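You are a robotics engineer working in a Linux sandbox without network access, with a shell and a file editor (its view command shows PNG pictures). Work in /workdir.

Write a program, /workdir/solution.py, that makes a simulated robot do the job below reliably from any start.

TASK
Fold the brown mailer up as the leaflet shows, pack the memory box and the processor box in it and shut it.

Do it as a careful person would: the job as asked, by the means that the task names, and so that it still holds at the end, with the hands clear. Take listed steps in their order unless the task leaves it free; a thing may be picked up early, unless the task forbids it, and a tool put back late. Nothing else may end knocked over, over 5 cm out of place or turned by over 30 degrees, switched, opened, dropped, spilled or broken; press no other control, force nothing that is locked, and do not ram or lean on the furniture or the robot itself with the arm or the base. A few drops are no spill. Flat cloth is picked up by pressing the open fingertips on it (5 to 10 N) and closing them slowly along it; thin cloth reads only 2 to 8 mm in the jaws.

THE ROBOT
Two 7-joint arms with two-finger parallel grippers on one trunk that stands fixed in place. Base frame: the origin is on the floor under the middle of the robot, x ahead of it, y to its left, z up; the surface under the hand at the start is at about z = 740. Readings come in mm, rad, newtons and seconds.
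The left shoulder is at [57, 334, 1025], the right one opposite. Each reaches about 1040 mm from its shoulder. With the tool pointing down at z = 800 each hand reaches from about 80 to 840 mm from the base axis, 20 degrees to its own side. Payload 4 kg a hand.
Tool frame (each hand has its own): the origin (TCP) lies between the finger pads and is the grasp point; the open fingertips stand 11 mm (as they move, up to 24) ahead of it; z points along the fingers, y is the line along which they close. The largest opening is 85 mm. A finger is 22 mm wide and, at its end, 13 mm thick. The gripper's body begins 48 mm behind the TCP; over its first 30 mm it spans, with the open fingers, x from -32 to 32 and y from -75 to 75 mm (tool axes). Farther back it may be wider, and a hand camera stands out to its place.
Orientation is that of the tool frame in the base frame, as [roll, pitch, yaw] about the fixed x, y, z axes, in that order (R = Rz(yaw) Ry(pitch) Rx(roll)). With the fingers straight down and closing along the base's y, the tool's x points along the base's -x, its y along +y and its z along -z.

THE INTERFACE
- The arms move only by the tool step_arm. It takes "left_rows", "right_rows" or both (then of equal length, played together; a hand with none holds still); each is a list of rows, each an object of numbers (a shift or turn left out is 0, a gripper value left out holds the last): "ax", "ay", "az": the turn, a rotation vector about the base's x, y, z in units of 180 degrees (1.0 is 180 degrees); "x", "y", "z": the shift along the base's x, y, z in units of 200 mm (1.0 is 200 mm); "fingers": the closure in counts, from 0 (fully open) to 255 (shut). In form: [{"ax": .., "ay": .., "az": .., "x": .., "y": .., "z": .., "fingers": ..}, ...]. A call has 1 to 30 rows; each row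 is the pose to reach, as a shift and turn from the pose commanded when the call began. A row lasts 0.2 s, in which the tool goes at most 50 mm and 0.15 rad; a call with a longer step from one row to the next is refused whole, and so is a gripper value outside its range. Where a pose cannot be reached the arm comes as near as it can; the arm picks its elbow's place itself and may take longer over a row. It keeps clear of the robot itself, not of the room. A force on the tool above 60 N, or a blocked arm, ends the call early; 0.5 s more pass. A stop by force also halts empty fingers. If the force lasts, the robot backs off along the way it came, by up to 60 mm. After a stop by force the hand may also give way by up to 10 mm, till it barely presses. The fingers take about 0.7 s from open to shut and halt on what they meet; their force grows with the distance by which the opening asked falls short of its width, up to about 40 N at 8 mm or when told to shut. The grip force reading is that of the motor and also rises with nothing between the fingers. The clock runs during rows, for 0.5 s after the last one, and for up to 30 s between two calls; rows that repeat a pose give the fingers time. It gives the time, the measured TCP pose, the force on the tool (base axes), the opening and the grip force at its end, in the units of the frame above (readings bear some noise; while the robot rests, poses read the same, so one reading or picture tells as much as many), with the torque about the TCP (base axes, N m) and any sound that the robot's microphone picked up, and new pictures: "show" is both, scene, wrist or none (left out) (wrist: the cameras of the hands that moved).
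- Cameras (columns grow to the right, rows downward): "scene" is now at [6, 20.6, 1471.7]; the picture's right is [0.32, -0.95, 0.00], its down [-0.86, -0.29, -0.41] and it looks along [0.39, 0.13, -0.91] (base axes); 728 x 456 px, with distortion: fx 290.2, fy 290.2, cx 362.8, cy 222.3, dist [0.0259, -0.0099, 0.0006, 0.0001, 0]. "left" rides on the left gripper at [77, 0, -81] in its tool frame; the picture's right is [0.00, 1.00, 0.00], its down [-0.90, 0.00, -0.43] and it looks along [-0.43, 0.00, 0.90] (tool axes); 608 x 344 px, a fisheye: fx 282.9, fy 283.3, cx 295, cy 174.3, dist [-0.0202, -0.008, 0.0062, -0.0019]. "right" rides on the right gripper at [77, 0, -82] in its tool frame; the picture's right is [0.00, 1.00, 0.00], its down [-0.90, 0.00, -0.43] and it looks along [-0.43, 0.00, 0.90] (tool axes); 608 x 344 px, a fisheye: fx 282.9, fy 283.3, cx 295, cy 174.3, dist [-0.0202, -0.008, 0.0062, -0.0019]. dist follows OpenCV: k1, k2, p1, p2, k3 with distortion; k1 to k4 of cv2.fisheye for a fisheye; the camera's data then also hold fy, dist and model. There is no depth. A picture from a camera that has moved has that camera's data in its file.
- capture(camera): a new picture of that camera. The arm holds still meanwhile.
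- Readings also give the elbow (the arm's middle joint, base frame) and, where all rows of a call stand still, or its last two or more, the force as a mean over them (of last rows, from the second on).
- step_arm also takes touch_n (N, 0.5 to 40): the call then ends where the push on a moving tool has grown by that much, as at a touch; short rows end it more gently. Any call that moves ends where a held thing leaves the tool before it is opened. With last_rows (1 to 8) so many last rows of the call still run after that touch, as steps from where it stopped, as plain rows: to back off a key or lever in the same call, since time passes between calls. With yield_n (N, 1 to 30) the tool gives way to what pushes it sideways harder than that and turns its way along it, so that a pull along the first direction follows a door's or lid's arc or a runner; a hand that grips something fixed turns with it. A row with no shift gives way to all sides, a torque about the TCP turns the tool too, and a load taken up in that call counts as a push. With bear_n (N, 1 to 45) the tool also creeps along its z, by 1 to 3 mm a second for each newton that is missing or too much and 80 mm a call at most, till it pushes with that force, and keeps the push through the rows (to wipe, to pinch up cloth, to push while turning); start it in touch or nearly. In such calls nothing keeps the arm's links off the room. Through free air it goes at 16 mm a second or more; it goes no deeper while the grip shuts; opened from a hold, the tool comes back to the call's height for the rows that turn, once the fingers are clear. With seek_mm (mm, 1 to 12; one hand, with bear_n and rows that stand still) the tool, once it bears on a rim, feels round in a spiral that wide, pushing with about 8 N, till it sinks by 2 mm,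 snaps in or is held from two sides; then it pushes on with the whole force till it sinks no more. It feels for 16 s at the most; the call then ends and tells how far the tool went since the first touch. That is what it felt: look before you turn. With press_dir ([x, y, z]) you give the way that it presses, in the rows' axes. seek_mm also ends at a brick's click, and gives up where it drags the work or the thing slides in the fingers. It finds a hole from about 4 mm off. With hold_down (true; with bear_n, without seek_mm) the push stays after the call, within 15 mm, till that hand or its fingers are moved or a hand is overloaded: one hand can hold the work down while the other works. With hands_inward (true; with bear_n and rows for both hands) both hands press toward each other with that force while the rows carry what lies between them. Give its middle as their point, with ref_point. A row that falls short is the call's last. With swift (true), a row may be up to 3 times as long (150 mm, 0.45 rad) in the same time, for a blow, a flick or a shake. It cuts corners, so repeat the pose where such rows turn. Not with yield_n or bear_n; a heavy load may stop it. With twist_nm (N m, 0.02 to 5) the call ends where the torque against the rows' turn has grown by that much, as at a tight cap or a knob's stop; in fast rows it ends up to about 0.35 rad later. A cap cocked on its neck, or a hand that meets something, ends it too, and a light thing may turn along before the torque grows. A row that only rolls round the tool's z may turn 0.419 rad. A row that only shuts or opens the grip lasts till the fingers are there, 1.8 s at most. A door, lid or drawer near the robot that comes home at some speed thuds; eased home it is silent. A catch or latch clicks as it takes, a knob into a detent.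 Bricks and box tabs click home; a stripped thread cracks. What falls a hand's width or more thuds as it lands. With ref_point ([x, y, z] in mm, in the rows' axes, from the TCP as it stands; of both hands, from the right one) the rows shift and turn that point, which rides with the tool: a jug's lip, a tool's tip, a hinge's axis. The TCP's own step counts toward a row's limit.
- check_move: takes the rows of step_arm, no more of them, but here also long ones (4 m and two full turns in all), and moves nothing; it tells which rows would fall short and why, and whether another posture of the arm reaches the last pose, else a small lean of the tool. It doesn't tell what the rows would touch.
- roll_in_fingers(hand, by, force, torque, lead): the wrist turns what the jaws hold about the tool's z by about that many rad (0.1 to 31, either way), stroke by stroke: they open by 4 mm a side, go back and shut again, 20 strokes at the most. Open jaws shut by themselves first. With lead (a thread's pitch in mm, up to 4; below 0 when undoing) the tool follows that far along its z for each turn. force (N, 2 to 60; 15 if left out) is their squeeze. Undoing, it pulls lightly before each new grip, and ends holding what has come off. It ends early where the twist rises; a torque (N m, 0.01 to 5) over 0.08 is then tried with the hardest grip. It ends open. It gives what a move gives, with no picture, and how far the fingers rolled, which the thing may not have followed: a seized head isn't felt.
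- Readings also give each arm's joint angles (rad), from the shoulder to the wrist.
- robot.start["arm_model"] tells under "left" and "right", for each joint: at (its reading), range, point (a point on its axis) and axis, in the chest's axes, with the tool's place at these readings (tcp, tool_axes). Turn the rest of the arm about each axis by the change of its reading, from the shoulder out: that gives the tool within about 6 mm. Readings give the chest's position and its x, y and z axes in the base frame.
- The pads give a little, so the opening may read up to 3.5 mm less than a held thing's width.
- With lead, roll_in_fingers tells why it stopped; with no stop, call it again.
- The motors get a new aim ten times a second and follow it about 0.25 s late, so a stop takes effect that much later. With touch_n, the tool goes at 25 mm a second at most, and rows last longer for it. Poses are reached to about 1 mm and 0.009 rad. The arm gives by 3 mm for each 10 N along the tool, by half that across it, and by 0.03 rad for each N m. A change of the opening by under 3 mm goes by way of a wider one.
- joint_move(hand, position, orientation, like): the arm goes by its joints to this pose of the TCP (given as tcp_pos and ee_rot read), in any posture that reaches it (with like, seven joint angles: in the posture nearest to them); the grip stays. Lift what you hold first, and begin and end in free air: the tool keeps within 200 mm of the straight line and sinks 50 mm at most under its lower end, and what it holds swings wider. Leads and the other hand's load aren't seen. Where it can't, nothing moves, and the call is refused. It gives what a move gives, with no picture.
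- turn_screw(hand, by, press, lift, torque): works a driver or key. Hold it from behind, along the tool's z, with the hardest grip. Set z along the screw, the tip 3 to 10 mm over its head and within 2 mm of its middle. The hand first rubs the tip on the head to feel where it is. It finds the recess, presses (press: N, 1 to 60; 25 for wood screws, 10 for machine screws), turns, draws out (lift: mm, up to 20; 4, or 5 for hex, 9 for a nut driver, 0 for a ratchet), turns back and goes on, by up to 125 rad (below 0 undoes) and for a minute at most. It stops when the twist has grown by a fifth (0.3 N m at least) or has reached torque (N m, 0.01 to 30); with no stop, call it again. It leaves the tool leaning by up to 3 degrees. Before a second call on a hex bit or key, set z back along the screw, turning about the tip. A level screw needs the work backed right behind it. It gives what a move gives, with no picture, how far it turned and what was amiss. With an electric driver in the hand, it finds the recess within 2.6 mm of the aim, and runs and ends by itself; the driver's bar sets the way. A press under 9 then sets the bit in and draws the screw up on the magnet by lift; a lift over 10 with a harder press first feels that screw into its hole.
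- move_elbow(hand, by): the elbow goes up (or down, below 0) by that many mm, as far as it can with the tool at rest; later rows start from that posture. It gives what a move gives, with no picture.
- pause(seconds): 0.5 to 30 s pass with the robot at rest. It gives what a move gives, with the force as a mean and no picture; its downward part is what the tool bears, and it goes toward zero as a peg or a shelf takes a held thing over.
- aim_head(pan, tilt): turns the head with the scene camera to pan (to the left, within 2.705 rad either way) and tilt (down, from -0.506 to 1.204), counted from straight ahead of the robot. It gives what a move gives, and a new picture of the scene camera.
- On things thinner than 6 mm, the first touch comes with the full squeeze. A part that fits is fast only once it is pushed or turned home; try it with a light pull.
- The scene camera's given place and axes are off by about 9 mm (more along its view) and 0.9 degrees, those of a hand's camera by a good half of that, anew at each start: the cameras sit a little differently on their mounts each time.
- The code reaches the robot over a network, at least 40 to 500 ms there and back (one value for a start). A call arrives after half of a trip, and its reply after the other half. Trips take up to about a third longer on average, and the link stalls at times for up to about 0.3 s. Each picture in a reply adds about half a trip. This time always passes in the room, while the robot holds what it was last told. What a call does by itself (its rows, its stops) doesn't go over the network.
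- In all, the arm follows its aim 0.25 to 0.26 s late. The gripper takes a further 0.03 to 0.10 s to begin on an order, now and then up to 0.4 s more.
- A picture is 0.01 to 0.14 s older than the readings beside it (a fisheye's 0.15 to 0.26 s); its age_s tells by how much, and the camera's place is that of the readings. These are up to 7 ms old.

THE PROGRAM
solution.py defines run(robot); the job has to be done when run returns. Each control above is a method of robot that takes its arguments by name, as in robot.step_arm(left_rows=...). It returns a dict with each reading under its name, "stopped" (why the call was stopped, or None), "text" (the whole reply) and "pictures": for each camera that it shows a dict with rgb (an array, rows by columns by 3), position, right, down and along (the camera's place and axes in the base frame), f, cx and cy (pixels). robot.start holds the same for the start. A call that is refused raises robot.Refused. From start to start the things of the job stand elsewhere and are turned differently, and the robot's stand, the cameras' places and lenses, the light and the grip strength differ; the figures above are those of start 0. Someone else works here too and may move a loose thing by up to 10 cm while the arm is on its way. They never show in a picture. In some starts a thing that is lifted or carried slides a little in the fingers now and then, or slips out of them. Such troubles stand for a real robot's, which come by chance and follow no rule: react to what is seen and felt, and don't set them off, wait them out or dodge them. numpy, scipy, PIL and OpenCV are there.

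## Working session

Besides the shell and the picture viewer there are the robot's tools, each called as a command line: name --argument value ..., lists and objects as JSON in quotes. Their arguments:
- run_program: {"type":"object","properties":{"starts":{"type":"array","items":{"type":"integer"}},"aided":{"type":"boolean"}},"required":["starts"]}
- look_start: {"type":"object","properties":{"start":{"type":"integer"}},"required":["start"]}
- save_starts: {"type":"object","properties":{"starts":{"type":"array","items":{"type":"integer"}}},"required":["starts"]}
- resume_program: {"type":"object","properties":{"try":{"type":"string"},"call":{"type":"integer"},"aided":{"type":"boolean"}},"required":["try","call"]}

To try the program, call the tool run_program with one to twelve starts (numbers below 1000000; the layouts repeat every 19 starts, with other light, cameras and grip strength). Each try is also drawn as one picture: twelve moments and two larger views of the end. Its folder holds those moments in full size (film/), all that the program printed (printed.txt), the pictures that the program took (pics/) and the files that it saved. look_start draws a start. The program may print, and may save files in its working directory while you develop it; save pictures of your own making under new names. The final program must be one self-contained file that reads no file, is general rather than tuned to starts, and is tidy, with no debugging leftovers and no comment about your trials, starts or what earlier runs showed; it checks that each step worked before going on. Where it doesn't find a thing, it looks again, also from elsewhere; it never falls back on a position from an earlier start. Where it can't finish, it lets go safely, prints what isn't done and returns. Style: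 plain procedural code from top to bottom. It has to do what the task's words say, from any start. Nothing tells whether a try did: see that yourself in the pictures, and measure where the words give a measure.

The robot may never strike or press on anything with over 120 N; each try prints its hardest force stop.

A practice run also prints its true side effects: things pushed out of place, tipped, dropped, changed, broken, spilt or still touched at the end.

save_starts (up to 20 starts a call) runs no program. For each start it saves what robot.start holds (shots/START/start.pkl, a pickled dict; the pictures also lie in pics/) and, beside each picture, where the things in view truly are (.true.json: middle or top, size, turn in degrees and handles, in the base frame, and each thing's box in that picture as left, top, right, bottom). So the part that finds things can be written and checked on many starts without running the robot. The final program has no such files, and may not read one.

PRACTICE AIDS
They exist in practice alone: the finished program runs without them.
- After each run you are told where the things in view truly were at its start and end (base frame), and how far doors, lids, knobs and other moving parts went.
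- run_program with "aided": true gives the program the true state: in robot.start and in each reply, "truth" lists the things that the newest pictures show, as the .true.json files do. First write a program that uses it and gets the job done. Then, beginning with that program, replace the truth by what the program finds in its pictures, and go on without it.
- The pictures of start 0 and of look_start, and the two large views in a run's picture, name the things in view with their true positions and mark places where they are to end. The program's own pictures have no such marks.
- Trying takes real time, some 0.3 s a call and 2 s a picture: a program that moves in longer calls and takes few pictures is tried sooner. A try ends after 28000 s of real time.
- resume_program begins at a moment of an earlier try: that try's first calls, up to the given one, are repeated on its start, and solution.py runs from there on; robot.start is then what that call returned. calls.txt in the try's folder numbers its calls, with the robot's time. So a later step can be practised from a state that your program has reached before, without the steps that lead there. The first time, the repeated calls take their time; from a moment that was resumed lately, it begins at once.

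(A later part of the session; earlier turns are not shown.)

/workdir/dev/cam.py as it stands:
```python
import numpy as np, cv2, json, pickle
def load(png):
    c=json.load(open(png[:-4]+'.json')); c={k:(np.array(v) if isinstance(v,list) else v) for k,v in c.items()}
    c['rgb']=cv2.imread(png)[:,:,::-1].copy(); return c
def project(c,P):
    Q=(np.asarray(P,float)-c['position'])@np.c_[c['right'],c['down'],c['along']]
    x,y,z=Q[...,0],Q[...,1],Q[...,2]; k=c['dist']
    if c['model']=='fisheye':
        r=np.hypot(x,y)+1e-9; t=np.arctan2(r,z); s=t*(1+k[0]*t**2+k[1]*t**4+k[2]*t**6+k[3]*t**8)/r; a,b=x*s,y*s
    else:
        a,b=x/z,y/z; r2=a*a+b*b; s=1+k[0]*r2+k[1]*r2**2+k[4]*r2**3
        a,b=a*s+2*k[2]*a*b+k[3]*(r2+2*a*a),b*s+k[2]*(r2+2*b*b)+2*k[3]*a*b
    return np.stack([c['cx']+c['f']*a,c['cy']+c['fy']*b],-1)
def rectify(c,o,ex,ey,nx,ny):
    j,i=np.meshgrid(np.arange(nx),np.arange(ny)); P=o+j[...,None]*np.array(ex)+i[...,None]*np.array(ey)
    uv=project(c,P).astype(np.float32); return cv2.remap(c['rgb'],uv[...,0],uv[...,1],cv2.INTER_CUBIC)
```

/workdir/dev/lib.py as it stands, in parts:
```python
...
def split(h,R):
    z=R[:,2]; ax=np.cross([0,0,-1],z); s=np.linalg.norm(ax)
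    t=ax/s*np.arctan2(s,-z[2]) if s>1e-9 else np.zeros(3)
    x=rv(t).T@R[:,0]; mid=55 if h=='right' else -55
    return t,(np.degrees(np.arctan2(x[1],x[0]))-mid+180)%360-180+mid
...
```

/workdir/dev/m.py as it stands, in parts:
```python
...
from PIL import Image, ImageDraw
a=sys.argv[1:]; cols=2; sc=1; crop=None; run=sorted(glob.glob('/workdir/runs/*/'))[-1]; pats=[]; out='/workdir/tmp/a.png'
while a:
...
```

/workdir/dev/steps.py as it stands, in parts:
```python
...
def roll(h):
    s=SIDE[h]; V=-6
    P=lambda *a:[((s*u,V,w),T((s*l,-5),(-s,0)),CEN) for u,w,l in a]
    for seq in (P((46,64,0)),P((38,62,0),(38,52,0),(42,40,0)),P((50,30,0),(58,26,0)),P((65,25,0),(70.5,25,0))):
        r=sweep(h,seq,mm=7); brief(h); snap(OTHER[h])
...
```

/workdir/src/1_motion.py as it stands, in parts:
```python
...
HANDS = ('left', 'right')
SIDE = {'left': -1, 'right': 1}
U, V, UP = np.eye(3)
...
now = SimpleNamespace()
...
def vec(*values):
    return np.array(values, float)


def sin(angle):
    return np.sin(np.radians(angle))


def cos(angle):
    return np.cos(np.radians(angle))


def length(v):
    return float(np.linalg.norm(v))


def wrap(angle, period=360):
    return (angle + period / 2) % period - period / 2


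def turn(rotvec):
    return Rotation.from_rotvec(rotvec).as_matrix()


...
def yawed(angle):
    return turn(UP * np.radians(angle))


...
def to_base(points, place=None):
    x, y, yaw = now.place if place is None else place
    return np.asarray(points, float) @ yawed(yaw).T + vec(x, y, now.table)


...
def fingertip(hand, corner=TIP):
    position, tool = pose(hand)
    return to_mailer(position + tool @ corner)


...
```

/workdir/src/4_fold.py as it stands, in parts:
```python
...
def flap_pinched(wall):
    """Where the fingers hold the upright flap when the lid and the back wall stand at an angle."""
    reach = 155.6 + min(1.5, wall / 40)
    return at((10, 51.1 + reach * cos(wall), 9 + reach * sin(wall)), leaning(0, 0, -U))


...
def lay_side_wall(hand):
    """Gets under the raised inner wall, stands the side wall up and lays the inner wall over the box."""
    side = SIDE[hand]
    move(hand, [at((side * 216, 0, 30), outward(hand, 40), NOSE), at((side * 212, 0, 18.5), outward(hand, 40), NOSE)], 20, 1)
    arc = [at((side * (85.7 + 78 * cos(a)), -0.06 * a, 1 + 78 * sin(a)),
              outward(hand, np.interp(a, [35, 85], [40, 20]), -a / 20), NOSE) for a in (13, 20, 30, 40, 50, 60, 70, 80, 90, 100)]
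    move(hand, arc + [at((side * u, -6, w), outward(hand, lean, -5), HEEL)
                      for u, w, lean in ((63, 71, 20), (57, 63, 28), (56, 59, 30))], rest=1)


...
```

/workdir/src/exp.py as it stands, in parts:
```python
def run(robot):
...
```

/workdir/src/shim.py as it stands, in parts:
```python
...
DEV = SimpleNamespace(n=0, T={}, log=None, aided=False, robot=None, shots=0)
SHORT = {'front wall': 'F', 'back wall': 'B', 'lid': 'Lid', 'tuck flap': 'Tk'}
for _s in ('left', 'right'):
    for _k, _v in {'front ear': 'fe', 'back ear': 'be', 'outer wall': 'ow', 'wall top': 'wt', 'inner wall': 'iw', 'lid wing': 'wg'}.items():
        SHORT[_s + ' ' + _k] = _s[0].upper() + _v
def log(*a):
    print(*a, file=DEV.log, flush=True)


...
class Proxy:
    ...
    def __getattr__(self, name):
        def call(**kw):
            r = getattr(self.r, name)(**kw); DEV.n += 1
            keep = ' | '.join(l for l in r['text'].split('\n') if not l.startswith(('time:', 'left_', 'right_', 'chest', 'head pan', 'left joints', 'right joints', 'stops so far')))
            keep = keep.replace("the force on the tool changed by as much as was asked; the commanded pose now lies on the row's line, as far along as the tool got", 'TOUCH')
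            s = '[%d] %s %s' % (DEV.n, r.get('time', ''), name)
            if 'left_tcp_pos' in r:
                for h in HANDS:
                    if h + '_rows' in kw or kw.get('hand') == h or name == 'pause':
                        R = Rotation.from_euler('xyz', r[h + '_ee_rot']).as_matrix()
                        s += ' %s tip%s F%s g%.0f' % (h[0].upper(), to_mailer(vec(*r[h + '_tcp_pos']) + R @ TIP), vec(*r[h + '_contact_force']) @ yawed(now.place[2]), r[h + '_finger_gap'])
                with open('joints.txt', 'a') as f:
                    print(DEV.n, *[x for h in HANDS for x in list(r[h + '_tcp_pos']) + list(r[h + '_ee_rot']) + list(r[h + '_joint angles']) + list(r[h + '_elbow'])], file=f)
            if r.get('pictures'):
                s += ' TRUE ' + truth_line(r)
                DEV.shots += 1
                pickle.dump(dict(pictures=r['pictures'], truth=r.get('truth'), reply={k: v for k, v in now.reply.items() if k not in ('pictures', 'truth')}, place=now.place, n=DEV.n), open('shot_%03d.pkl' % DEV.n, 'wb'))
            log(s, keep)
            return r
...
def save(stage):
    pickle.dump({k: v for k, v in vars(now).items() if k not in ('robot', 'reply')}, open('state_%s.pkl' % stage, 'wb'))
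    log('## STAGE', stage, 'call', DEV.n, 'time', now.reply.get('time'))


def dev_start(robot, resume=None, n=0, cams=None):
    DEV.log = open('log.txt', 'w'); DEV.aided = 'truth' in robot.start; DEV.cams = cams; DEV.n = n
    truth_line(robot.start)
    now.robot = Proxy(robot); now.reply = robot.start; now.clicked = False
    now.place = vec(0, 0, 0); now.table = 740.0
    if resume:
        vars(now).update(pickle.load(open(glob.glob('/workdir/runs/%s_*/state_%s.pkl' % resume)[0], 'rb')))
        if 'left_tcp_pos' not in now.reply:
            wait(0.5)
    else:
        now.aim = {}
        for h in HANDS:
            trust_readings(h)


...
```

```bash
cd /workdir && ls runs/070_start5/pics | grep png | tr '\n' ' ' | cut -c1-1500; cat > dev/p.py <<'E'
#!/usr/bin/env python3
"""p.py run_start [-c cols] [-s scale] [-crop l,t,r,b] call numbers: montage of saved shots"""
import sys,glob,pickle
from PIL import Image, ImageDraw
a=sys.argv[1:]; run=None; cols=2; sc=1; crop=None; ims=[]
while a:
    x=a.pop(0)
    if x=='-c': cols=int(a.pop(0))
    elif x=='-s': sc=float(a.pop(0))
    elif x=='-crop': crop=tuple(int(v) for v in a.pop(0).split(',')) if a[0]!='no' else (a.pop(0) and None)
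    elif '_' in x: run='/workdir/runs/'+x.replace('_','_start')
    else:
        d=pickle.load(open(run+'/shot_%03d.pkl'%int(x),'rb'))
        for n,p in d['pictures'].items():
            im=Image.fromarray(p['rgb'])
            if crop and n=='scene': im=im.crop(crop); k=608/im.width; im=im.resize((608,int(im.height*k)),Image.LANCZOS)
            im=im.resize((int(im.width*sc),int(im.height*sc)),Image.LANCZOS); ImageDraw.Draw(im).text((3,3),run[-12:]+' '+x+' '+n,fill=(255,255,0)); ims.append(im)
w=max(i.width for i in ims); h=max(i.height for i in ims); cols=min(cols,len(ims))
M=Image.new('RGB',(w*cols,h*((len(ims)+cols-1)//cols)))
for k,i in enumerate(ims): M.paste(i,((k%cols)*w,(k//cols)*h))
M.save('/workdir/tmp/a.png')
E
python3 dev/p.py 070_5 -crop 200,0,560,220 74 104 73 111 070_12 93 67
```

```text
000_left.png 000_right.png 000_scene.png 004_scene.png 005_scene.png 006_scene.png 007_scene.png 016_scene.png 017_scene.png 018_scene.png 027_scene.png 028_scene.png 029_scene.png 038_scene.png 039_scene.png 040_scene.png 049_scene.png 050_scene.png 051_scene.png 059_scene.png 060_scene.png 061_scene.png 068_scene.png 069_scene.png 071_left.png 072_scene.png 074_left.png 075_scene.png 077_left.png 078_scene.png 081_right.png 082_scene.png 084_right.png 085_scene.png 087_right.png 088_scene.png 099_scene.png 101_scene.png 104_right.png 105_scene.png 119_scene.png 121_scene.png 127_right.png 128_scene.png 134_scene.png 140_scene.png 146_left.png 147_scene.png 150_scene.png 155_left.png 156_scene.png 159_scene.png 165_scene.png 171_left.png 172_scene.png 177_right.png 178_scene.png 181_scene.png 187_scene.png 192_right.png 193_scene.png 
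```

View /workdir/tmp/a.png

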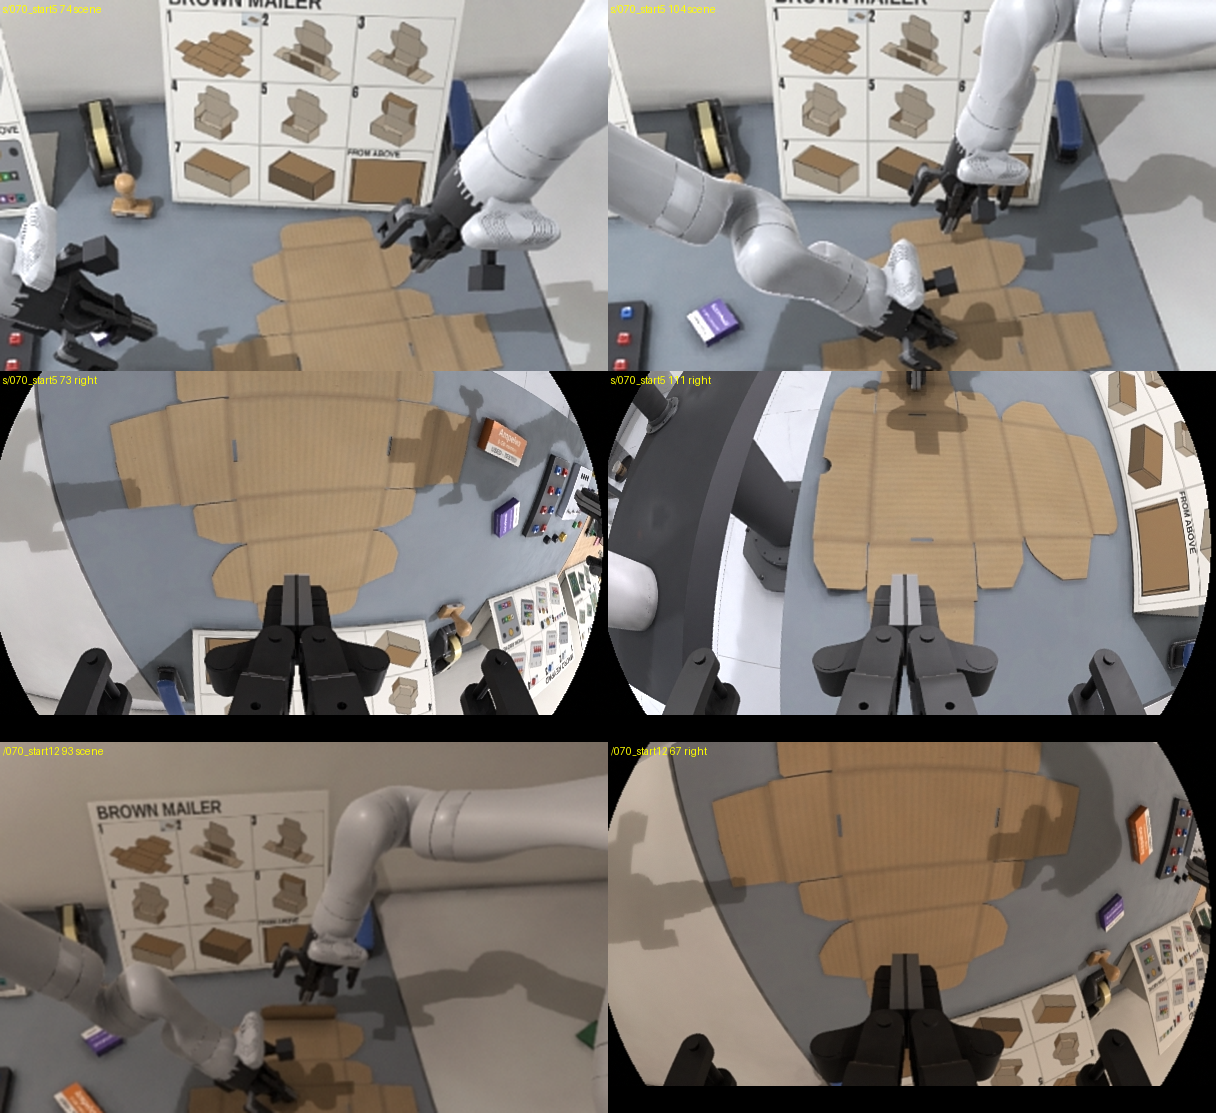

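```bash
cd /workdir && cat > tmp/rect.py <<'E'
import sys; sys.path.insert(0,'dev')
import cam, numpy as np, cv2, json, glob
out=[]
for s in range(19):
    T=[]
    for f in glob.glob(f'shots/{s}/pics/*.true.json'):
        d=json.load(open(f)); T+=d if isinstance(d,list) else d.get('things',d)
    L={tuple(t['centre'])+(t['yaw'],)+tuple(t['size']) for t in T if t['name']=='leaflet'}
    sh={tuple(t['centre'][:2]) for t in T if t['name']=='switch holder'}
    print(s,sh,sorted(L))
    c=cam.load(glob.glob(f'shots/{s}/pics/*scene.png')[0])
    im=cam.rectify(c,np.array([900,650,740.]),[0,-4,0],[-4,0,0],325,190).copy()
    for x in range(200,900,100): cv2.line(im,(0,(900-x)//4),(8,(900-x)//4),(255,255,0)); cv2.line(im,(316,(900-x)//4),(324,(900-x)//4),(255,255,0))
    for y in range(-600,601,100): cv2.line(im,((650-y)//4,182),((650-y)//4,190),(255,255,0) if y else (255,0,0))
    cv2.putText(im,str(s),(12,14),0,.5,(255,255,0)); out.append(im)
out.append(out[0]*0)
cv2.imwrite('tmp/a.png',np.vstack([np.hstack(out[k:k+4]) for k in range(0,20,4)])[:,:,::-1])
E
python3 tmp/rect.py
```

```text
0 set() []
1 set() []
2 {(523.0, 245.0)} []
3 {(423.0, 295.0)} []
4 {(473.0, 445.0)} []
5 {(473.0, 345.0)} []
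6 set() []
7 set() []
8 set() []
9 set() [(737.0, 410.0, 873.0, -90.0, 420.0, 193.0, 265.0)]
10 {(373.0, 295.0)} [(737.0, 460.0, 873.0, -90.0, 420.0, 193.0, 265.0)]
11 {(373.0, 295.0)} []
12 {(473.0, 445.0)} []
13 set() []
14 set() [(737.0, 410.0, 873.0, -90.0, 420.0, 193.0, 265.0)]
15 {(473.0, 395.0)} []
16 set() []
17 set() []
18 set() []
```

View /workdir/tmp/a.png

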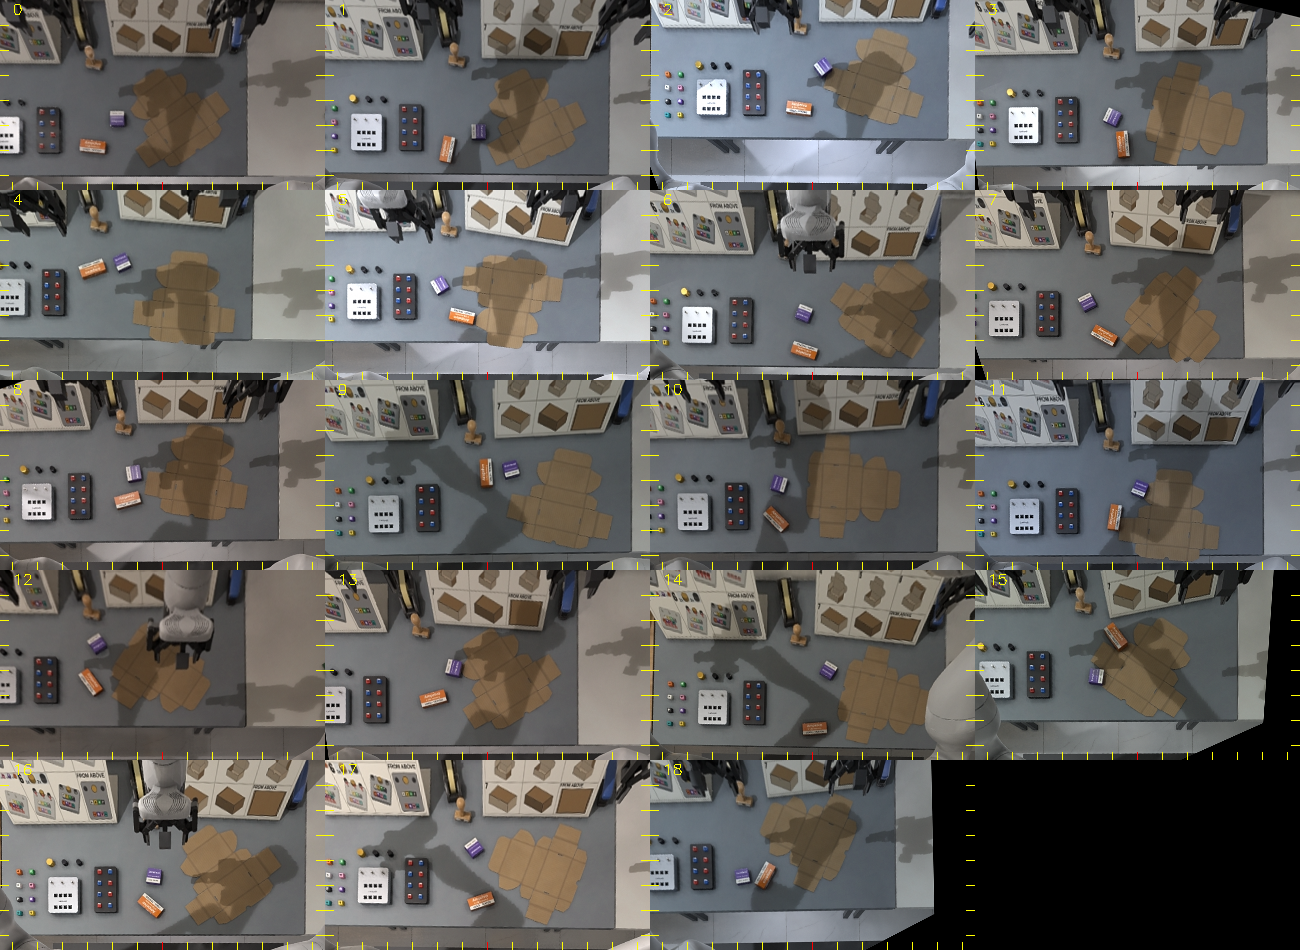

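```bash
cd /workdir && cat > tmp/col.py <<'E'
import sys; sys.path.insert(0,'dev')
import cam, numpy as np, cv2, json, glob
np.set_printoptions(precision=2,suppress=True,linewidth=200)
crops=[]
for s in range(19):
    T={}
    for f in glob.glob(f'shots/{s}/pics/*.true.json'):
        d=json.load(open(f)); T.update({t['name']:t for t in (d if isinstance(d,list) else d.get('things',d))})
    for n in ('scene','left'):
        c=cam.load(glob.glob(f'shots/{s}/pics/*{n}.png')[0])
        def patch(t,z,nx,ny,k=1.):
            a=np.radians(t['yaw']); ex=np.array([np.cos(a),np.sin(a),0])*k; ey=np.array([np.sin(a),-np.cos(a),0])*k
            return cam.rectify(c,np.r_[t['centre'][:2],z]-ex*nx/2-ey*ny/2,ex,ey,nx,ny)
        def ch(p):
            p=np.log(p.reshape(-1,3).astype(float)+6); return np.c_[p[:,0]-p[:,2],p[:,1]-(p[:,0]+p[:,2])/2,p.mean(1)]
        if n=='scene':
            card=ch(patch(T['brown mailer'],742,160,90)); ring=ch(patch(T['memory box'],740,170,130))
            tab=np.median(ring,0); cd=np.median(card,0)
            m=ch(patch(T['memory box'],757,90,40)); p=ch(patch(T['processor box'],757,50,50))
            m=m[m[:,0]>np.percentile(m[:,0],65)]; p=p[p[:,1]<np.percentile(p[:,1],35)]
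            print(s,'table',tab,'card',cd-tab,'c5/95',np.percentile(card[:,0],[3,97])-tab[0],'orange',np.median(m,0)-tab,'purple',np.median(p,0)-tab)
        elif s<16: crops.append(np.hstack([patch(T['memory box'],757,150,110),patch(T['processor box'],757,110,110)]))
cv2.imwrite('tmp/a.png',np.vstack([np.hstack(crops[k:k+4]) for k in range(0,16,4)])[:,:,::-1])
E
python3 tmp/col.py
```

```text
0 table [-0.01 -0.02  4.59] card [ 0.53  0.06 -0.34] c5/95 [0.46 0.57] orange [ 0.91 -0.01  0.09] purple [-0.21 -0.26 -0.09]
1 table [-0.05 -0.01  4.68] card [ 0.47  0.05 -0.06] c5/95 [0.43 0.5 ] orange [ 0.76 -0.01  0.2 ] purple [-0.25 -0.29 -0.39]
2 table [-0.19 -0.01  5.02] card [ 0.53  0.05 -0.44] c5/95 [0.47 0.56] orange [ 0.76 -0.01  0.1 ] purple [-0.24 -0.29 -0.16]
3 table [-0.06 -0.01  4.66] card [ 0.52  0.06 -0.24] c5/95 [0.46 0.54] orange [ 1.16  0.03 -0.09] purple [-0.22 -0.25  0.11]
4 table [-0.06  0.02  4.81] card [ 0.53  0.05 -0.34] c5/95 [0.48 0.57] orange [0.95 0.   0.03] purple [-0.21 -0.27 -0.05]
5 table [-0.1  -0.01  5.02] card [ 0.53  0.05 -0.34] c5/95 [0.48 0.56] orange [ 1.09  0.03 -0.02] purple [-0.19 -0.24  0.06]
6 table [-0.07 -0.    4.7 ] card [ 0.53  0.05 -0.33] c5/95 [0.47 0.57] orange [1.06 0.01 0.  ] purple [-0.28 -0.33 -0.11]
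7 table [0.   0.   4.66] card [ 0.54  0.05 -0.34] c5/95 [0.49 0.58] orange [ 1.21  0.04 -0.04] purple [-0.2  -0.27 -0.1 ]
8 table [ 0.01 -0.01  4.71] card [ 0.54  0.06 -0.42] c5/95 [0.47 0.58] orange [ 0.55 -0.04  0.33] purple [-0.12 -0.17  0.2 ]
9 table [-0.04  0.01  4.36] card [0.47 0.04 0.19] c5/95 [0.43 0.5 ] orange [1.15 0.03 0.02] purple [-0.3  -0.34  0.01]
10 table [-0.01 -0.    4.28] card [0.46 0.05 0.24] c5/95 [0.42 0.49] orange [ 0.84 -0.01  0.15] purple [-0.32 -0.34  0.09]
11 table [-0.18 -0.01  4.64] card [ 0.5   0.05 -0.08] c5/95 [0.46 0.54] orange [ 1.1   0.03 -0.01] purple [-0.34 -0.39 -0.23]
12 table [ 0.07 -0.01  4.51] card [ 0.51  0.05 -0.33] c5/95 [0.06 0.57] orange [ 0.86 -0.01  0.08] purple [-0.24 -0.29 -0.03]
13 table [ 0.   -0.01  4.73] card [ 0.54  0.05 -0.35] c5/95 [0.48 0.58] orange [1.01 0.01 0.03] purple [-0.27 -0.35 -0.19]
14 table [0.06 0.01 4.24] card [0.45 0.04 0.3 ] c5/95 [0.41 0.48] orange [ 0.86 -0.02  0.09] purple [-0.28 -0.32  0.21]
15 table [0.41 0.04 4.29] card [0.03 0.04 0.32] c5/95 [-0.01  0.06] orange [ 0.41 -0.02  0.12] purple [-0.73 -0.32  0.32]
16 table [0.01 0.   4.87] card [ 0.53  0.05 -0.42] c5/95 [0.46 0.57] orange [ 1.01  0.02 -0.  ] purple [-0.23 -0.28 -0.09]
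17 table [ 0.04 -0.    4.72] card [0.48 0.05 0.11] c5/95 [0.44 0.5 ] orange [ 0.91 -0.    0.14] purple [-0.26 -0.32  0.06]
18 table [-0.12  0.    4.56] card [ 0.52  0.06 -0.28] c5/95 [0.47 0.55] orange [ 0.93 -0.01 -0.13] purple [-0.25 -0.28  0.07]
```

View /workdir/tmp/a.png

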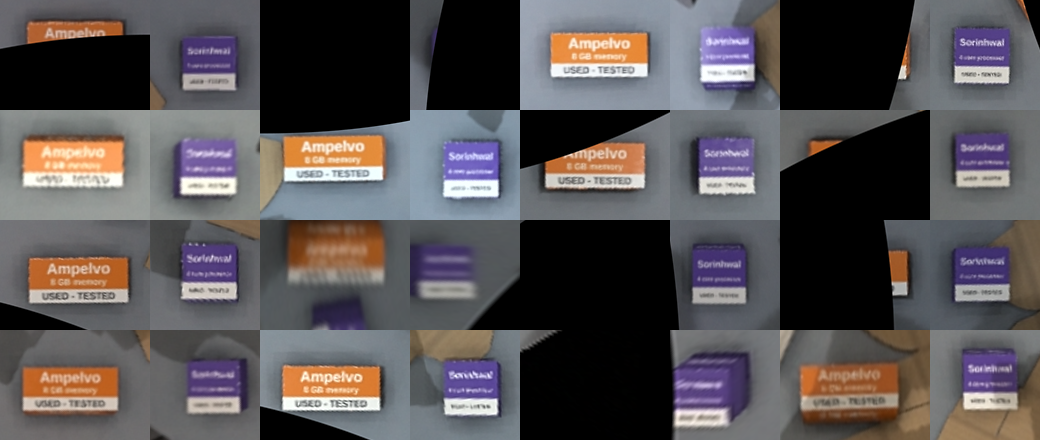

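```bash
cd /workdir && cat > src/2_see.py <<'E'


# ---------------------------------------------------------------- the mailer's model

def mirrored(half):
    return half + [(-u, v) for u, v in half[::-1]]


def panels():
    """For each panel: the panel it hangs on, a point of its crease, the way from there into it, its outline."""
    table = {
        'floor': (None, None, None, mirrored([(85.7, -51.1), (85.7, 51.1)])),
        'front': ('floor', -51.1 * V, -V, mirrored([(0, -96), (7, -99), (10, -106.3), (83.3, -106.3), (83.3, -51.1)])),
        'back': ('floor', 51.1 * V, V, mirrored([(83.3, 51.1), (83.3, 107.1)])),
        'lid': ('back', 107.1 * V, V, mirrored([(77.5, 107.1), (77.5, 206.7)])),
        'flap': ('lid', 206.7 * V, V, mirrored([(73, 206.7), (73, 242), (68, 252), (58, 256.6)])),
    }
    for hand, side in SIDE.items():
        ear = [(83.3, 53), (131, 53), (131, 89), (105, 104), (83.3, 104)]
        for name, parent, crease, outline in (
                ('front ear', 'front', 83.3, [(u, -v) for u, v in ear]),
                ('back ear', 'back', 83.3, ear),
                ('outer', 'floor', 85.7, [(85.7, -51.1), (141.7, -51.1), (141.7, 51.1), (85.7, 51.1)]),
                ('top', hand + ' outer', 141.7, [(141.7, -49), (146.6, -49), (146.6, 49), (141.7, 49)]),
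                ('inner', hand + ' top', 146.6, [(146.6, -48), (203.5, -46), (203.5, 46), (146.6, 48)]),
                ('wing', 'lid', 77.5, [(77.5, 108), (100, 116), (115, 133), (126, 152), (126, 186), (77.5, 203)])):
            table[hand + ' ' + name] = parent, side * crease * U, side * U, [(side * u, v) for u, v in outline]
    return table


def rim_of(outline):
    """Points all round an outline, and the outward direction at each."""
    corners = np.c_[outline, np.zeros(len(outline))]
    sides = np.roll(corners, -1, 0) - corners
    sense = np.sign(np.cross(corners, sides)[:, 2].sum())
    points, outwards = [], []
    for corner, side in zip(corners, sides):
        count = int(length(side) / 5) + 1 if length(side) else 0
        points += [corner + side * (k + 0.5) / count for k in range(count)]
        outwards += [sense * np.cross(side, UP) / length(side) for _ in range(count)]
    return np.array(points), np.array(outwards)


PANELS = panels()
RIMS = {name: rim_of(panel[3]) for name, panel in PANELS.items()}
CREASES = [name for name in PANELS if name != 'floor']
RIM_ENDS = np.cumsum([len(points) for points, _ in RIMS.values()])[:-1]


def model(place, angles):
    """The rim points of all panels in the base frame, with their outward directions and their panels' normals."""
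    frames = {'floor': (yawed(place[2]), to_base(UP, place))}
    for name in CREASES:
        parent, crease, way, _ = PANELS[name]
        frame, origin = frames[parent]
        folded = frame @ turn(np.cross(way, UP) * np.radians(angles[name]))
        frames[name] = folded, origin + (frame - folded) @ crease
    parts = [(points @ frames[name][0].T + frames[name][1], outwards @ frames[name][0].T,
              np.tile(frames[name][0][:, 2], (len(points), 1))) for name, (points, outwards) in RIMS.items()]
    return [np.concatenate(part) for part in zip(*parts)]


# ---------------------------------------------------------------- pictures

def project(picture, points, mounts=None):
    """Pixels of points, allowing for how the camera sits on its mount."""
    mount = (mounts or now.mounts)[picture['camera']]
    frame = np.c_[picture['right'], picture['down'], picture['along']]
    seen = ((points - picture['position']) @ frame - mount[:3]) @ turn(np.radians(mount[3:]))
    x, y, z, k = seen[..., 0], seen[..., 1], seen[..., 2], picture['dist']
    if picture['model'] == 'fisheye':
        radius = np.hypot(x, y) + 1e-9
        angle = np.minimum(np.arctan2(radius, z), 1.6)
        scale = angle * np.polyval([k[3], k[2], k[1], k[0], 1], angle ** 2) / radius
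        x, y = x * scale, y * scale
    else:
        x, y = np.clip([x, y] / np.maximum(z, 1), -1.6, 1.6)
        square = x * x + y * y
        scale = np.polyval([k[4], k[1], k[0], 1], square)
        x, y = (x * scale + 2 * k[2] * x * y + k[3] * (square + 2 * x * x),
                y * scale + 2 * k[3] * x * y + k[2] * (square + 2 * y * y))
    return np.stack([picture['cx'] + picture['f'] * x, picture['cy'] + picture['fy'] * y], -1)


def sample(image, pixels, outside=0.0):
    pixels = pixels.astype(np.float32)
    return cv2.remap(image, pixels[..., 0], pixels[..., 1], cv2.INTER_LINEAR, borderValue=outside)


def grid(corner, far_corner, cell, z):
    """Points of a level grid, with x along its rows and y along its columns."""
    x, y = np.meshgrid(*(np.arange(a, b, cell) for a, b in zip(corner, far_corner)), indexing='ij')
    return np.stack([x, y, np.full(x.shape, z)], -1)


def take(camera):
    """A new picture with maps of its colours, all measured against the table's own colour.

    warmth is 0 on the table and 1 on the card; sure is 1 on card, -1 on the table and 0 on other things."""
    picture = dict(now.robot.capture(camera=camera)['pictures'][camera], camera=camera)
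    red, green, blue = cv2.split(np.log(cv2.GaussianBlur(picture['rgb'].astype(np.float32), (0, 0), 0.7) + 6))
    warmth, violet, light = 2 * (red - blue), (red + blue) / 2 - green, (red + green + blue) / 3
    pixels = project(picture, grid((330, -370), (620, 350), 5, now.table))
    levels = np.array([sample(cv2.blur(image, (5, 5)), pixels).ravel() for image in (warmth, violet, light)])
    levels = levels[:, levels[2] > max(np.percentile(levels[2], 90) - 1, 3)]
    levels = levels[:, np.abs(levels[0] - np.percentile(levels[0], 12)) < 0.1]
    warmth, violet, light = warmth - np.median(levels[0]), violet - np.median(levels[1]), light - np.percentile(levels[2], 70)
    lit = light > -1.2
    picture['orange'] = np.float32(lit & (warmth > 1.55))
    picture['purple'] = np.float32(lit & (violet > 0.15) & (warmth < 0.2))
    card = lit & (warmth > 0.6) & (warmth < 1.55) & (violet < 0)
    table = lit & (np.abs(warmth) < 0.2) & (np.abs(violet) < 0.07) & (light < 0.25)
    picture.update(warmth=warmth, light=light, sure=np.float32(card) - table)
    return picture


def outline_mask(picture, points):
    mask = np.zeros(picture['sure'].shape, np.float32)
    for polygon in np.split(project(picture, points), RIM_ENDS):
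        cv2.fillPoly(mask, [np.int32(polygon * 8)], 1, shift=3)
    return mask


def best_match(evidence, cells, outlines, yaws, rim):
    """Where outlines cover most evidence and leave least in a rim round them: x, y, yaw and a score up to 1."""
    cell = cells[1, 0, 0] - cells[0, 0, 0]
    half = int((max(length(corner) for outline in outlines for corner in outline) + rim) / cell) + 1
    padded = np.pad(np.float32(evidence), half)
    best = (0, 0, 0, -np.inf)
    for yaw in yaws:
        shape = np.zeros((2 * half + 1,) * 2, np.float32)
        for outline in outlines:
            cv2.fillPoly(shape, [np.int32((outline @ yawed(yaw)[:2, :2].T / cell + half)[:, ::-1] * 8)], 1, shift=3)
        grown = cv2.dilate(shape, cv2.getStructuringElement(cv2.MORPH_ELLIPSE, (2 * int(rim / cell) + 1,) * 2))
        _, score, _, (j, i) = cv2.minMaxLoc(cv2.matchTemplate(padded, (2 * shape - grown) / grown.sum(), cv2.TM_CCORR))
        if score > best[3]:
            best = (*cells[i, j, :2], yaw, score)
    return best


# ---------------------------------------------------------------- fitting the model

def edges_in(picture, span):
    """Looks up to span pixels across the model's outline for the card's edge.

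    Returns the rim points that found it, their side of the card, the pixels found, the directions across,
    and how many rim points the picture contradicts."""
    points, outwards, normals = model(now.place, now.angles)
    pixels = project(picture, points)
    along = project(picture, points + np.cross(outwards, normals)) - pixels
    across = along[:, ::-1] * (1, -1) / (np.linalg.norm(along, axis=1)[:, None] + 1e-9)
    across *= np.sign(((project(picture, points + outwards) - pixels) * across).sum(1))[:, None]
    sides = np.sign(((project(picture, points + normals) - pixels) * across).sum(1))[:, None]
    pixels = project(picture, points + sides * normals)
    lines = pixels[:, None] + across[:, None] * np.arange(-span - 3, span + 4)[:, None]
    covered = sample(outline_mask(picture, points), lines, 1)
    free = covered[:, span + 5:span + 7].max(1) < 0.3
    warmth, sure = np.clip(sample(picture['warmth'], lines), 0, 1), sample(picture['sure'], lines)
    count = 2 * span + 1
    drop = (sure[:, 1:count + 1] - sure[:, 5:count + 5] + sure[:, :count] - sure[:, 6:]) / 4
    step = (warmth[:, 2:count + 2] - warmth[:, 4:count + 4]) * (drop > 0.6)
    rows, best = np.arange(len(points)), np.argmax(step * (1 - 0.4 * np.linspace(-1, 1, count) ** 2), 1)
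    window = warmth[rows[:, None], best[:, None] + np.arange(7)]
    inner, outer = window[:, :2].mean(1), window[:, 5:].mean(1)
    offset = best - span - 1.5 + (window[:, 2:5].sum(1) - 3 * outer) / np.maximum(inner - outer, 0.3)
    found = free & (step[rows, best] > 0.25)
    against = free & ((sure[:, span + 6] > 0.7) | ((sure[:, span] < -0.7) & (covered[:, span - 1] > 0.9)))
    return np.flatnonzero(found), sides[found], (pixels + across * offset[:, None])[found], across[found], against.sum()


def fit(pictures, creases=(), cameras=(), spans=(8, 5, 3, 3)):
    """Fits the mailer's place, and the angles and camera mounts named, to the card's edges in pictures.

    Returns the share of the outline that agrees with them."""
    start = np.r_[now.place, [now.angles[name] for name in creases], np.ravel([now.mounts[name] for name in cameras])]
    spread = np.r_[20, 20, 10, np.full(len(creases), 4), np.ravel([MOUNT_SPREAD[name] for name in cameras])]
    values = np.zeros(len(start))

    def unpack(change):
        place, angles, mounts = np.split(start + change * spread, [3, 3 + len(creases)])
        return (place, {**now.angles, **dict(zip(creases, angles))},
                {**now.mounts, **dict(zip(cameras, mounts.reshape(-1, 6)))})

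    def misfit(change):
        place, angles, mounts = unpack(change)
        points, _, normals = model(place, angles)
        return np.concatenate([((project(picture, points[rim] + sides * normals[rim], mounts) - pixels) * across).sum(1)
                               for picture, (rim, sides, pixels, across, _) in zip(pictures, edges)])

    for span in spans:
        edges = [edges_in(picture, span) for picture in pictures]
        errors = misfit(values)
        slopes = np.array([(misfit(values + step) - errors) / 0.01 for step in 0.01 * np.eye(len(values))]).T
        change = np.zeros(len(values))
        for width in (span, span / 2, span / 4, span / 4):
            weighted = slopes.T * 0.3 / (1 + ((errors + slopes @ change) / width) ** 2)
            change = -np.linalg.solve(weighted @ slopes + np.eye(len(values)), weighted @ errors + values)
        values += change
        now.place, now.angles, now.mounts = unpack(values)
    agreeing = (np.abs(misfit(values)) < 1.5).sum()
    return agreeing / (agreeing + sum(edge[4] for edge in edges) + 10)


MOUNT_SPREAD = {'scene': [9] * 3 + [0.9] * 3, 'left': [5] * 3 + [0.5] * 3, 'right': [5] * 3 + [0.5] * 3}


def find_blank(picture):
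    """Finds the flat blank anywhere on the table."""
    cells = grid((120, -560), (840, 440), 5, now.table + 2)
    outlines = [vec(*panel[3]) for panel in PANELS.values()]
    *place, score = best_match(sample(picture['sure'], project(picture, cells)), cells, outlines, range(-180, 180, 3), 25)
    now.place = vec(*place)
    return score > 0.45 and fit([picture]) > 0.6
E
cat > dev/off.py <<'E'
"""offline harness: loads src modules and replays saved pictures"""
import glob, pickle, sys, json, os, time
import numpy as np
np.set_printoptions(precision=1, suppress=True, linewidth=200)
exec(''.join(open(f).read() for f in sorted(glob.glob('/workdir/src/[0-9]_*.py'))))
SHORT = {'front': 'front wall', 'back': 'back wall', 'lid': 'lid', 'flap': 'tuck flap'}
for h in HANDS:
    for k, v in {'front ear': 'front ear', 'back ear': 'back ear', 'outer': 'outer wall', 'top': 'wall top', 'inner': 'inner wall', 'wing': 'lid wing'}.items(): SHORT[h + ' ' + k] = h + ' ' + v
def mark(*a): pass
def reset():
    now.table = 740.; now.mounts = {c: np.zeros(6) for c in MOUNT_SPREAD}; now.angles = dict.fromkeys(CREASES, 0.); now.place = vec(0, 0, 0)
class Fake:
    def capture(self, camera): return self.r
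now.robot = Fake()
def shot(run, n):
    d = pickle.load(open('/workdir/runs/%s/shot_%03d.pkl' % (run.replace('_', '_start'), n), 'rb'))
    now.robot.r = d; p = take(list(d['pictures'])[0]); p['truth'] = {t['name']: t for t in d['truth'] or []}; p['saved'] = d; return p
def startshot(s, c='scene'):
    d = pickle.load(open('/workdir/shots/%d/start.pkl' % s, 'rb')); now.robot.r = d; p = take(c); T = {}
    for f in glob.glob(f'/workdir/shots/{s}/pics/*.true.json'):
        d = json.load(open(f)); T.update({t['name']: t for t in (d if isinstance(d, list) else d.get('things', d))})
    p['truth'] = T; return p
def tplace(p): m = p['truth']['brown mailer']; return vec(*m['centre'][:2], m['yaw'])
def tangles(p): return {k: p['truth']['brown mailer ' + v]['now'] for k, v in SHORT.items() if 'brown mailer ' + v in p['truth']}
def draw(p, k=1, sure=False):
    im = p['rgb'].copy() if not sure else np.uint8(np.dstack([p['sure'] * 100 + 120 + 35 * p['orange'], p['sure'] * 100 + 120 - 100 * p['purple'], p['sure'] * 100 + 120 - 120 * p['orange']]))
    im = cv2.resize(im, None, fx=k, fy=k, interpolation=cv2.INTER_CUBIC)
    for q in project(p, model(now.place, now.angles)[0]): cv2.circle(im, tuple(np.int32((q + .5) * k - .5 + .5)), 0, (0, 255, 255))
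    for q in edges_in(p, 3)[2]: cv2.circle(im, tuple(np.int32((q + .5) * k - .5 + .5)), 0, (255, 0, 0))
    return im
def show(ims, cols=2):
    h = max(i.shape[0] for i in ims); w = max(i.shape[1] for i in ims); M = np.zeros((h * ((len(ims) + cols - 1) // cols), w * min(cols, len(ims)), 3), np.uint8)
    for k, i in enumerate(ims): M[k // cols * h:k // cols * h + i.shape[0], k % cols * w:k % cols * w + i.shape[1]] = i
    cv2.imwrite('/workdir/tmp/a.png', M[:, :, ::-1])
E
cat > tmp/t1.py <<'E'
exec(open('/workdir/dev/off.py').read())
for s in range(19):
    reset(); p=startshot(s); t=time.time(); ok=find_blank(p); e=now.place-tplace(p); e[2]=wrap(e[2])
    print(s,ok,e,'%.2f'%fit([p]),'%.1fs'%(time.time()-t))
for run,ns in (('070_5',(60,63,66,70,73,76,61)),('070_12',(54,57,60,64,67,70,55)),('069_10',(35,38,41,45,48,51,36))):
    reset(); P=[shot(run,n) for n in ns]; find_blank(P[-1]); print(run,now.place-tplace(P[-1])); t=time.time()
    q=fit(P,cameras=list(MOUNT_SPREAD),spans=(24,16,10,6,4,3,3)); print(q,now.place,tplace(P[-1]),now.mounts,time.time()-t)
    pickle.dump((now.place,now.mounts),open('/workdir/tmp/cal_%s.pkl'%run,'wb'))
    if run=='070_12': show([draw(P[0]),draw(P[1],sure=True),draw(P[5]),draw(P[6],sure=True)])
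E
python3 tmp/t1.py
```

```text
0 True [0.6 8.3 0.3] 0.97 1.1s
1 True [ 8.5  9.4 -0.4] 0.97 1.2s
2 True [-1.7  0.5 -0.8] 0.96 1.3s
3 True [ -0.7 -13.5   0. ] 0.97 1.6s
4 True [10.2 -8.4 -0.3] 0.97 1.5s
5 True [-2.9 -4.7 -0.4] 0.96 1.3s
6 True [-4.8 -9.9 -0.3] 0.96 1.2s
7 True [-19.   15.3   0.2] 0.94 1.8s
8 True [ 14.7 -12.2   0.5] 0.96 2.1s
9 True [ 17.2 -18.3   0.4] 0.95 1.0s
10 True [20.   2.4  0.4] 0.97 1.0s
11 True [ 2.6 -6.4 -0.3] 0.96 1.0s
12 True [-19.2  13.3  -0. ] 0.91 1.0s
13 True [ 7.3 -6.8  0.5] 0.96 1.1s
14 True [-11.6   4.2  -1.1] 0.86 1.0s
15 True [ 5.8 -1.  -0.2] 0.97 1.0s
16 True [  7.1 -18.6  -0.4] 0.97 1.1s
17 True [-17.2 -11.8  -0.3] 0.97 1.2s
18 True [ 5.2 10.5  1.7] 0.95 1.3s
070_5 [-4.6 -7.3 -0.2]
0.9542105263157895 [ 427.6 -154.   -87.6] [ 427. -153.  -87.] {'scene': array([ -7.4,  -8.1, -15. ,  -0.3,  -0.1,   0.2]), 'left': array([ 0.4,  6.9,  7.1,  0.1, -0.6,  0.5]), 'right': array([-1.4,  3.3, -4.5, -0. ,  0.2,  0. ])} 1.9112787246704102
070_12 [-16.2  17.1  -0. ]
0.9757356737222509 [ 430.1 -112.1  -93.8] [ 430. -112.  -94.] {'scene': array([  1.7, -12.7,   5.6,   0.2,   0.9,  -0.3]), 'left': array([ -1.6,  -1.3, -13.3,  -0.4,  -0. ,   0.1]), 'right': array([-0.1,  1.8,  1.3,  0.5,  0.3,  0.2])} 1.5172851085662842
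069_10 [19.  -1.   0.2]
0.9721052631578947 [ 340.8 -148.1  -94. ] [ 341. -147.  -94.] {'scene': array([-0.5, -0.9, -2.8, -1.2,  0.2,  0.2]), 'left': array([ 0. ,  9.4, -0.8,  0.4,  0.3,  0. ]), 'right': array([  3.6,  -0.8, -10.1,   0.1,  -0.2,   0. ])} 1.9835195541381836
```

View /workdir/tmp/a.png

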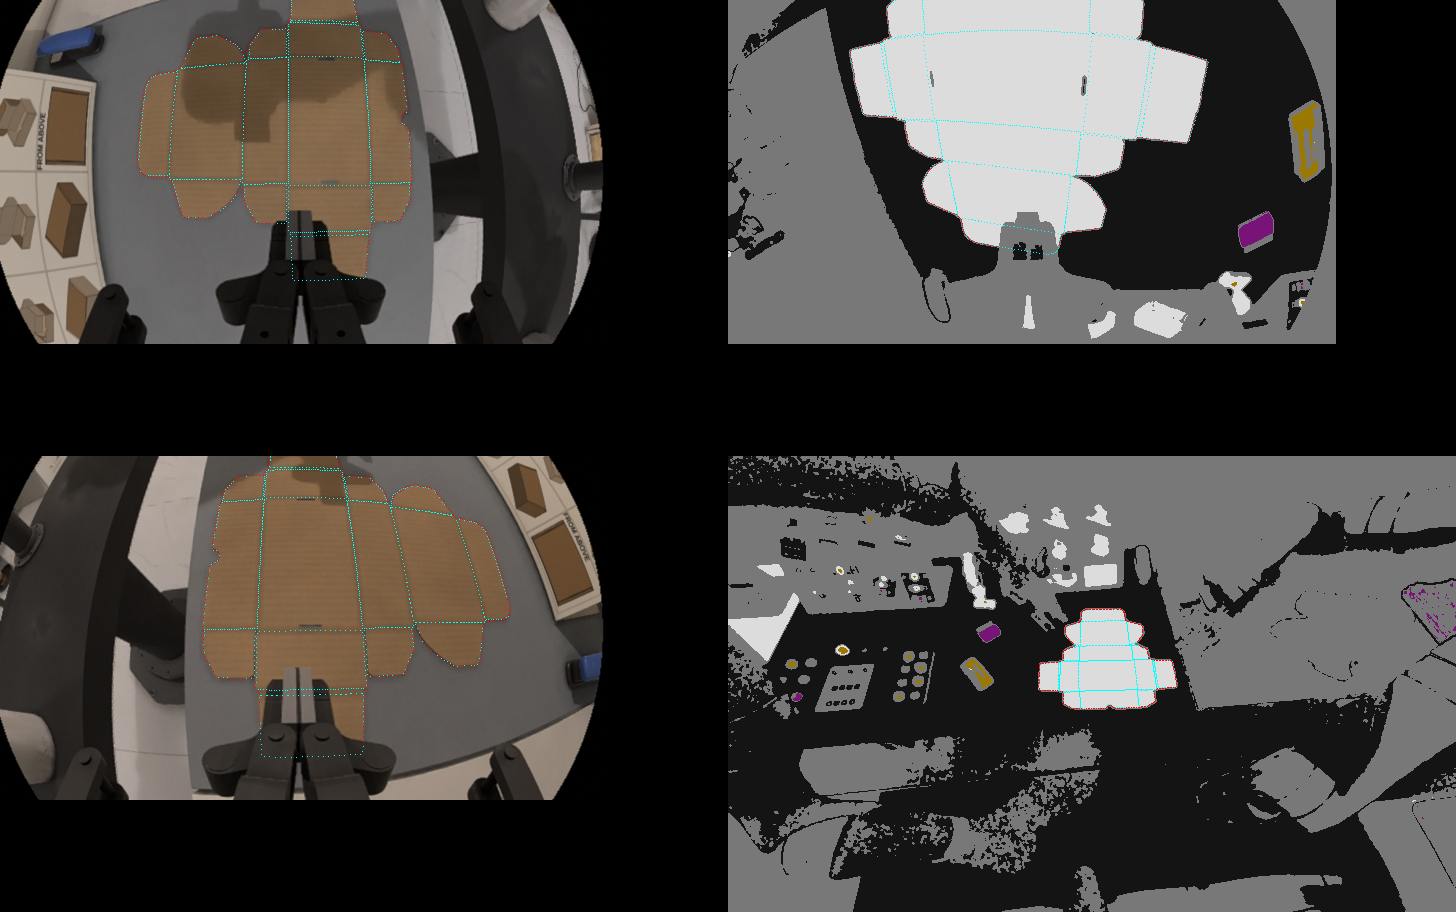

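```bash
cd /workdir && cat > tmp/t2.py <<'E'
exec(open('/workdir/dev/off.py').read())
acc=0; wt=0; res={}
for run,ns in (('070_5',(60,63,66,70,73,76)),('070_12',(54,57,60,64,67,70)),('069_10',(35,38,41,45,48,51))):
    reset(); now.place,now.mounts=pickle.load(open('/workdir/tmp/cal_%s.pkl'%run,'rb'))
    for n in ns:
        p=shot(run,n)
        for sg in (1,-1):
            g=grid((-120,0),(270,215),0.4,1)[...,[1,0,2]]*(sg,1,1); P=to_base(g); px=project(p,P)
            w=cv2.erode(np.float32(cv2.blur(np.abs(p['sure']),(7,7))>0.45),np.ones((9,9))); w=sample(w,px)/np.linalg.norm(P-p['position'],axis=-1)**4*1e9
            acc=acc+sample(np.clip(p['warmth'],0,1.1),px)*w; wt=wt+w
m=acc/(wt+1e-6)
cs=max(cv2.findContours(np.uint8(m>0.5),cv2.RETR_EXTERNAL,cv2.CHAIN_APPROX_NONE)[0],key=len)
print([(round(j*.4+.2,1),round(i*.4-120,1)) for j,i in cv2.approxPolyDP(cs,1.5,True)[:,0].tolist()])
E
python3 tmp/t2.py
```

```text
[(13.4, -106.8), (11.0, -105.2), (9.0, -101.2), (5.4, -97.6), (0.2, -96.4), (0.2, 258.4), (53.0, 258.0), (60.2, 256.4), (65.4, 253.2), (68.6, 250.0), (71.8, 244.8), (74.2, 233.2), (74.2, 210.4), (79.4, 203.2), (83.8, 200.4), (122.6, 187.2), (125.8, 184.0), (126.2, 154.0), (124.2, 148.0), (111.8, 130.0), (102.2, 120.0), (94.6, 114.4), (84.2, 110.0), (83.0, 108.0), (87.8, 105.2), (107.0, 103.6), (128.2, 91.6), (131.0, 88.0), (131.0, 58.4), (129.0, 54.8), (129.4, 52.8), (140.2, 52.0), (145.0, 48.8), (195.8, 46.4), (200.6, 45.2), (201.4, 44.0), (201.4, 12.4), (203.0, 8.0), (203.4, -0.8), (201.0, -27.2), (201.8, -41.2), (201.0, -43.6), (197.8, -45.2), (177.0, -47.2), (146.2, -48.4), (141.0, -51.6), (129.4, -52.4), (128.6, -54.0), (131.0, -58.0), (130.6, -89.2), (127.8, -91.6), (106.6, -103.6), (86.6, -105.2), (82.2, -106.8)]
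```

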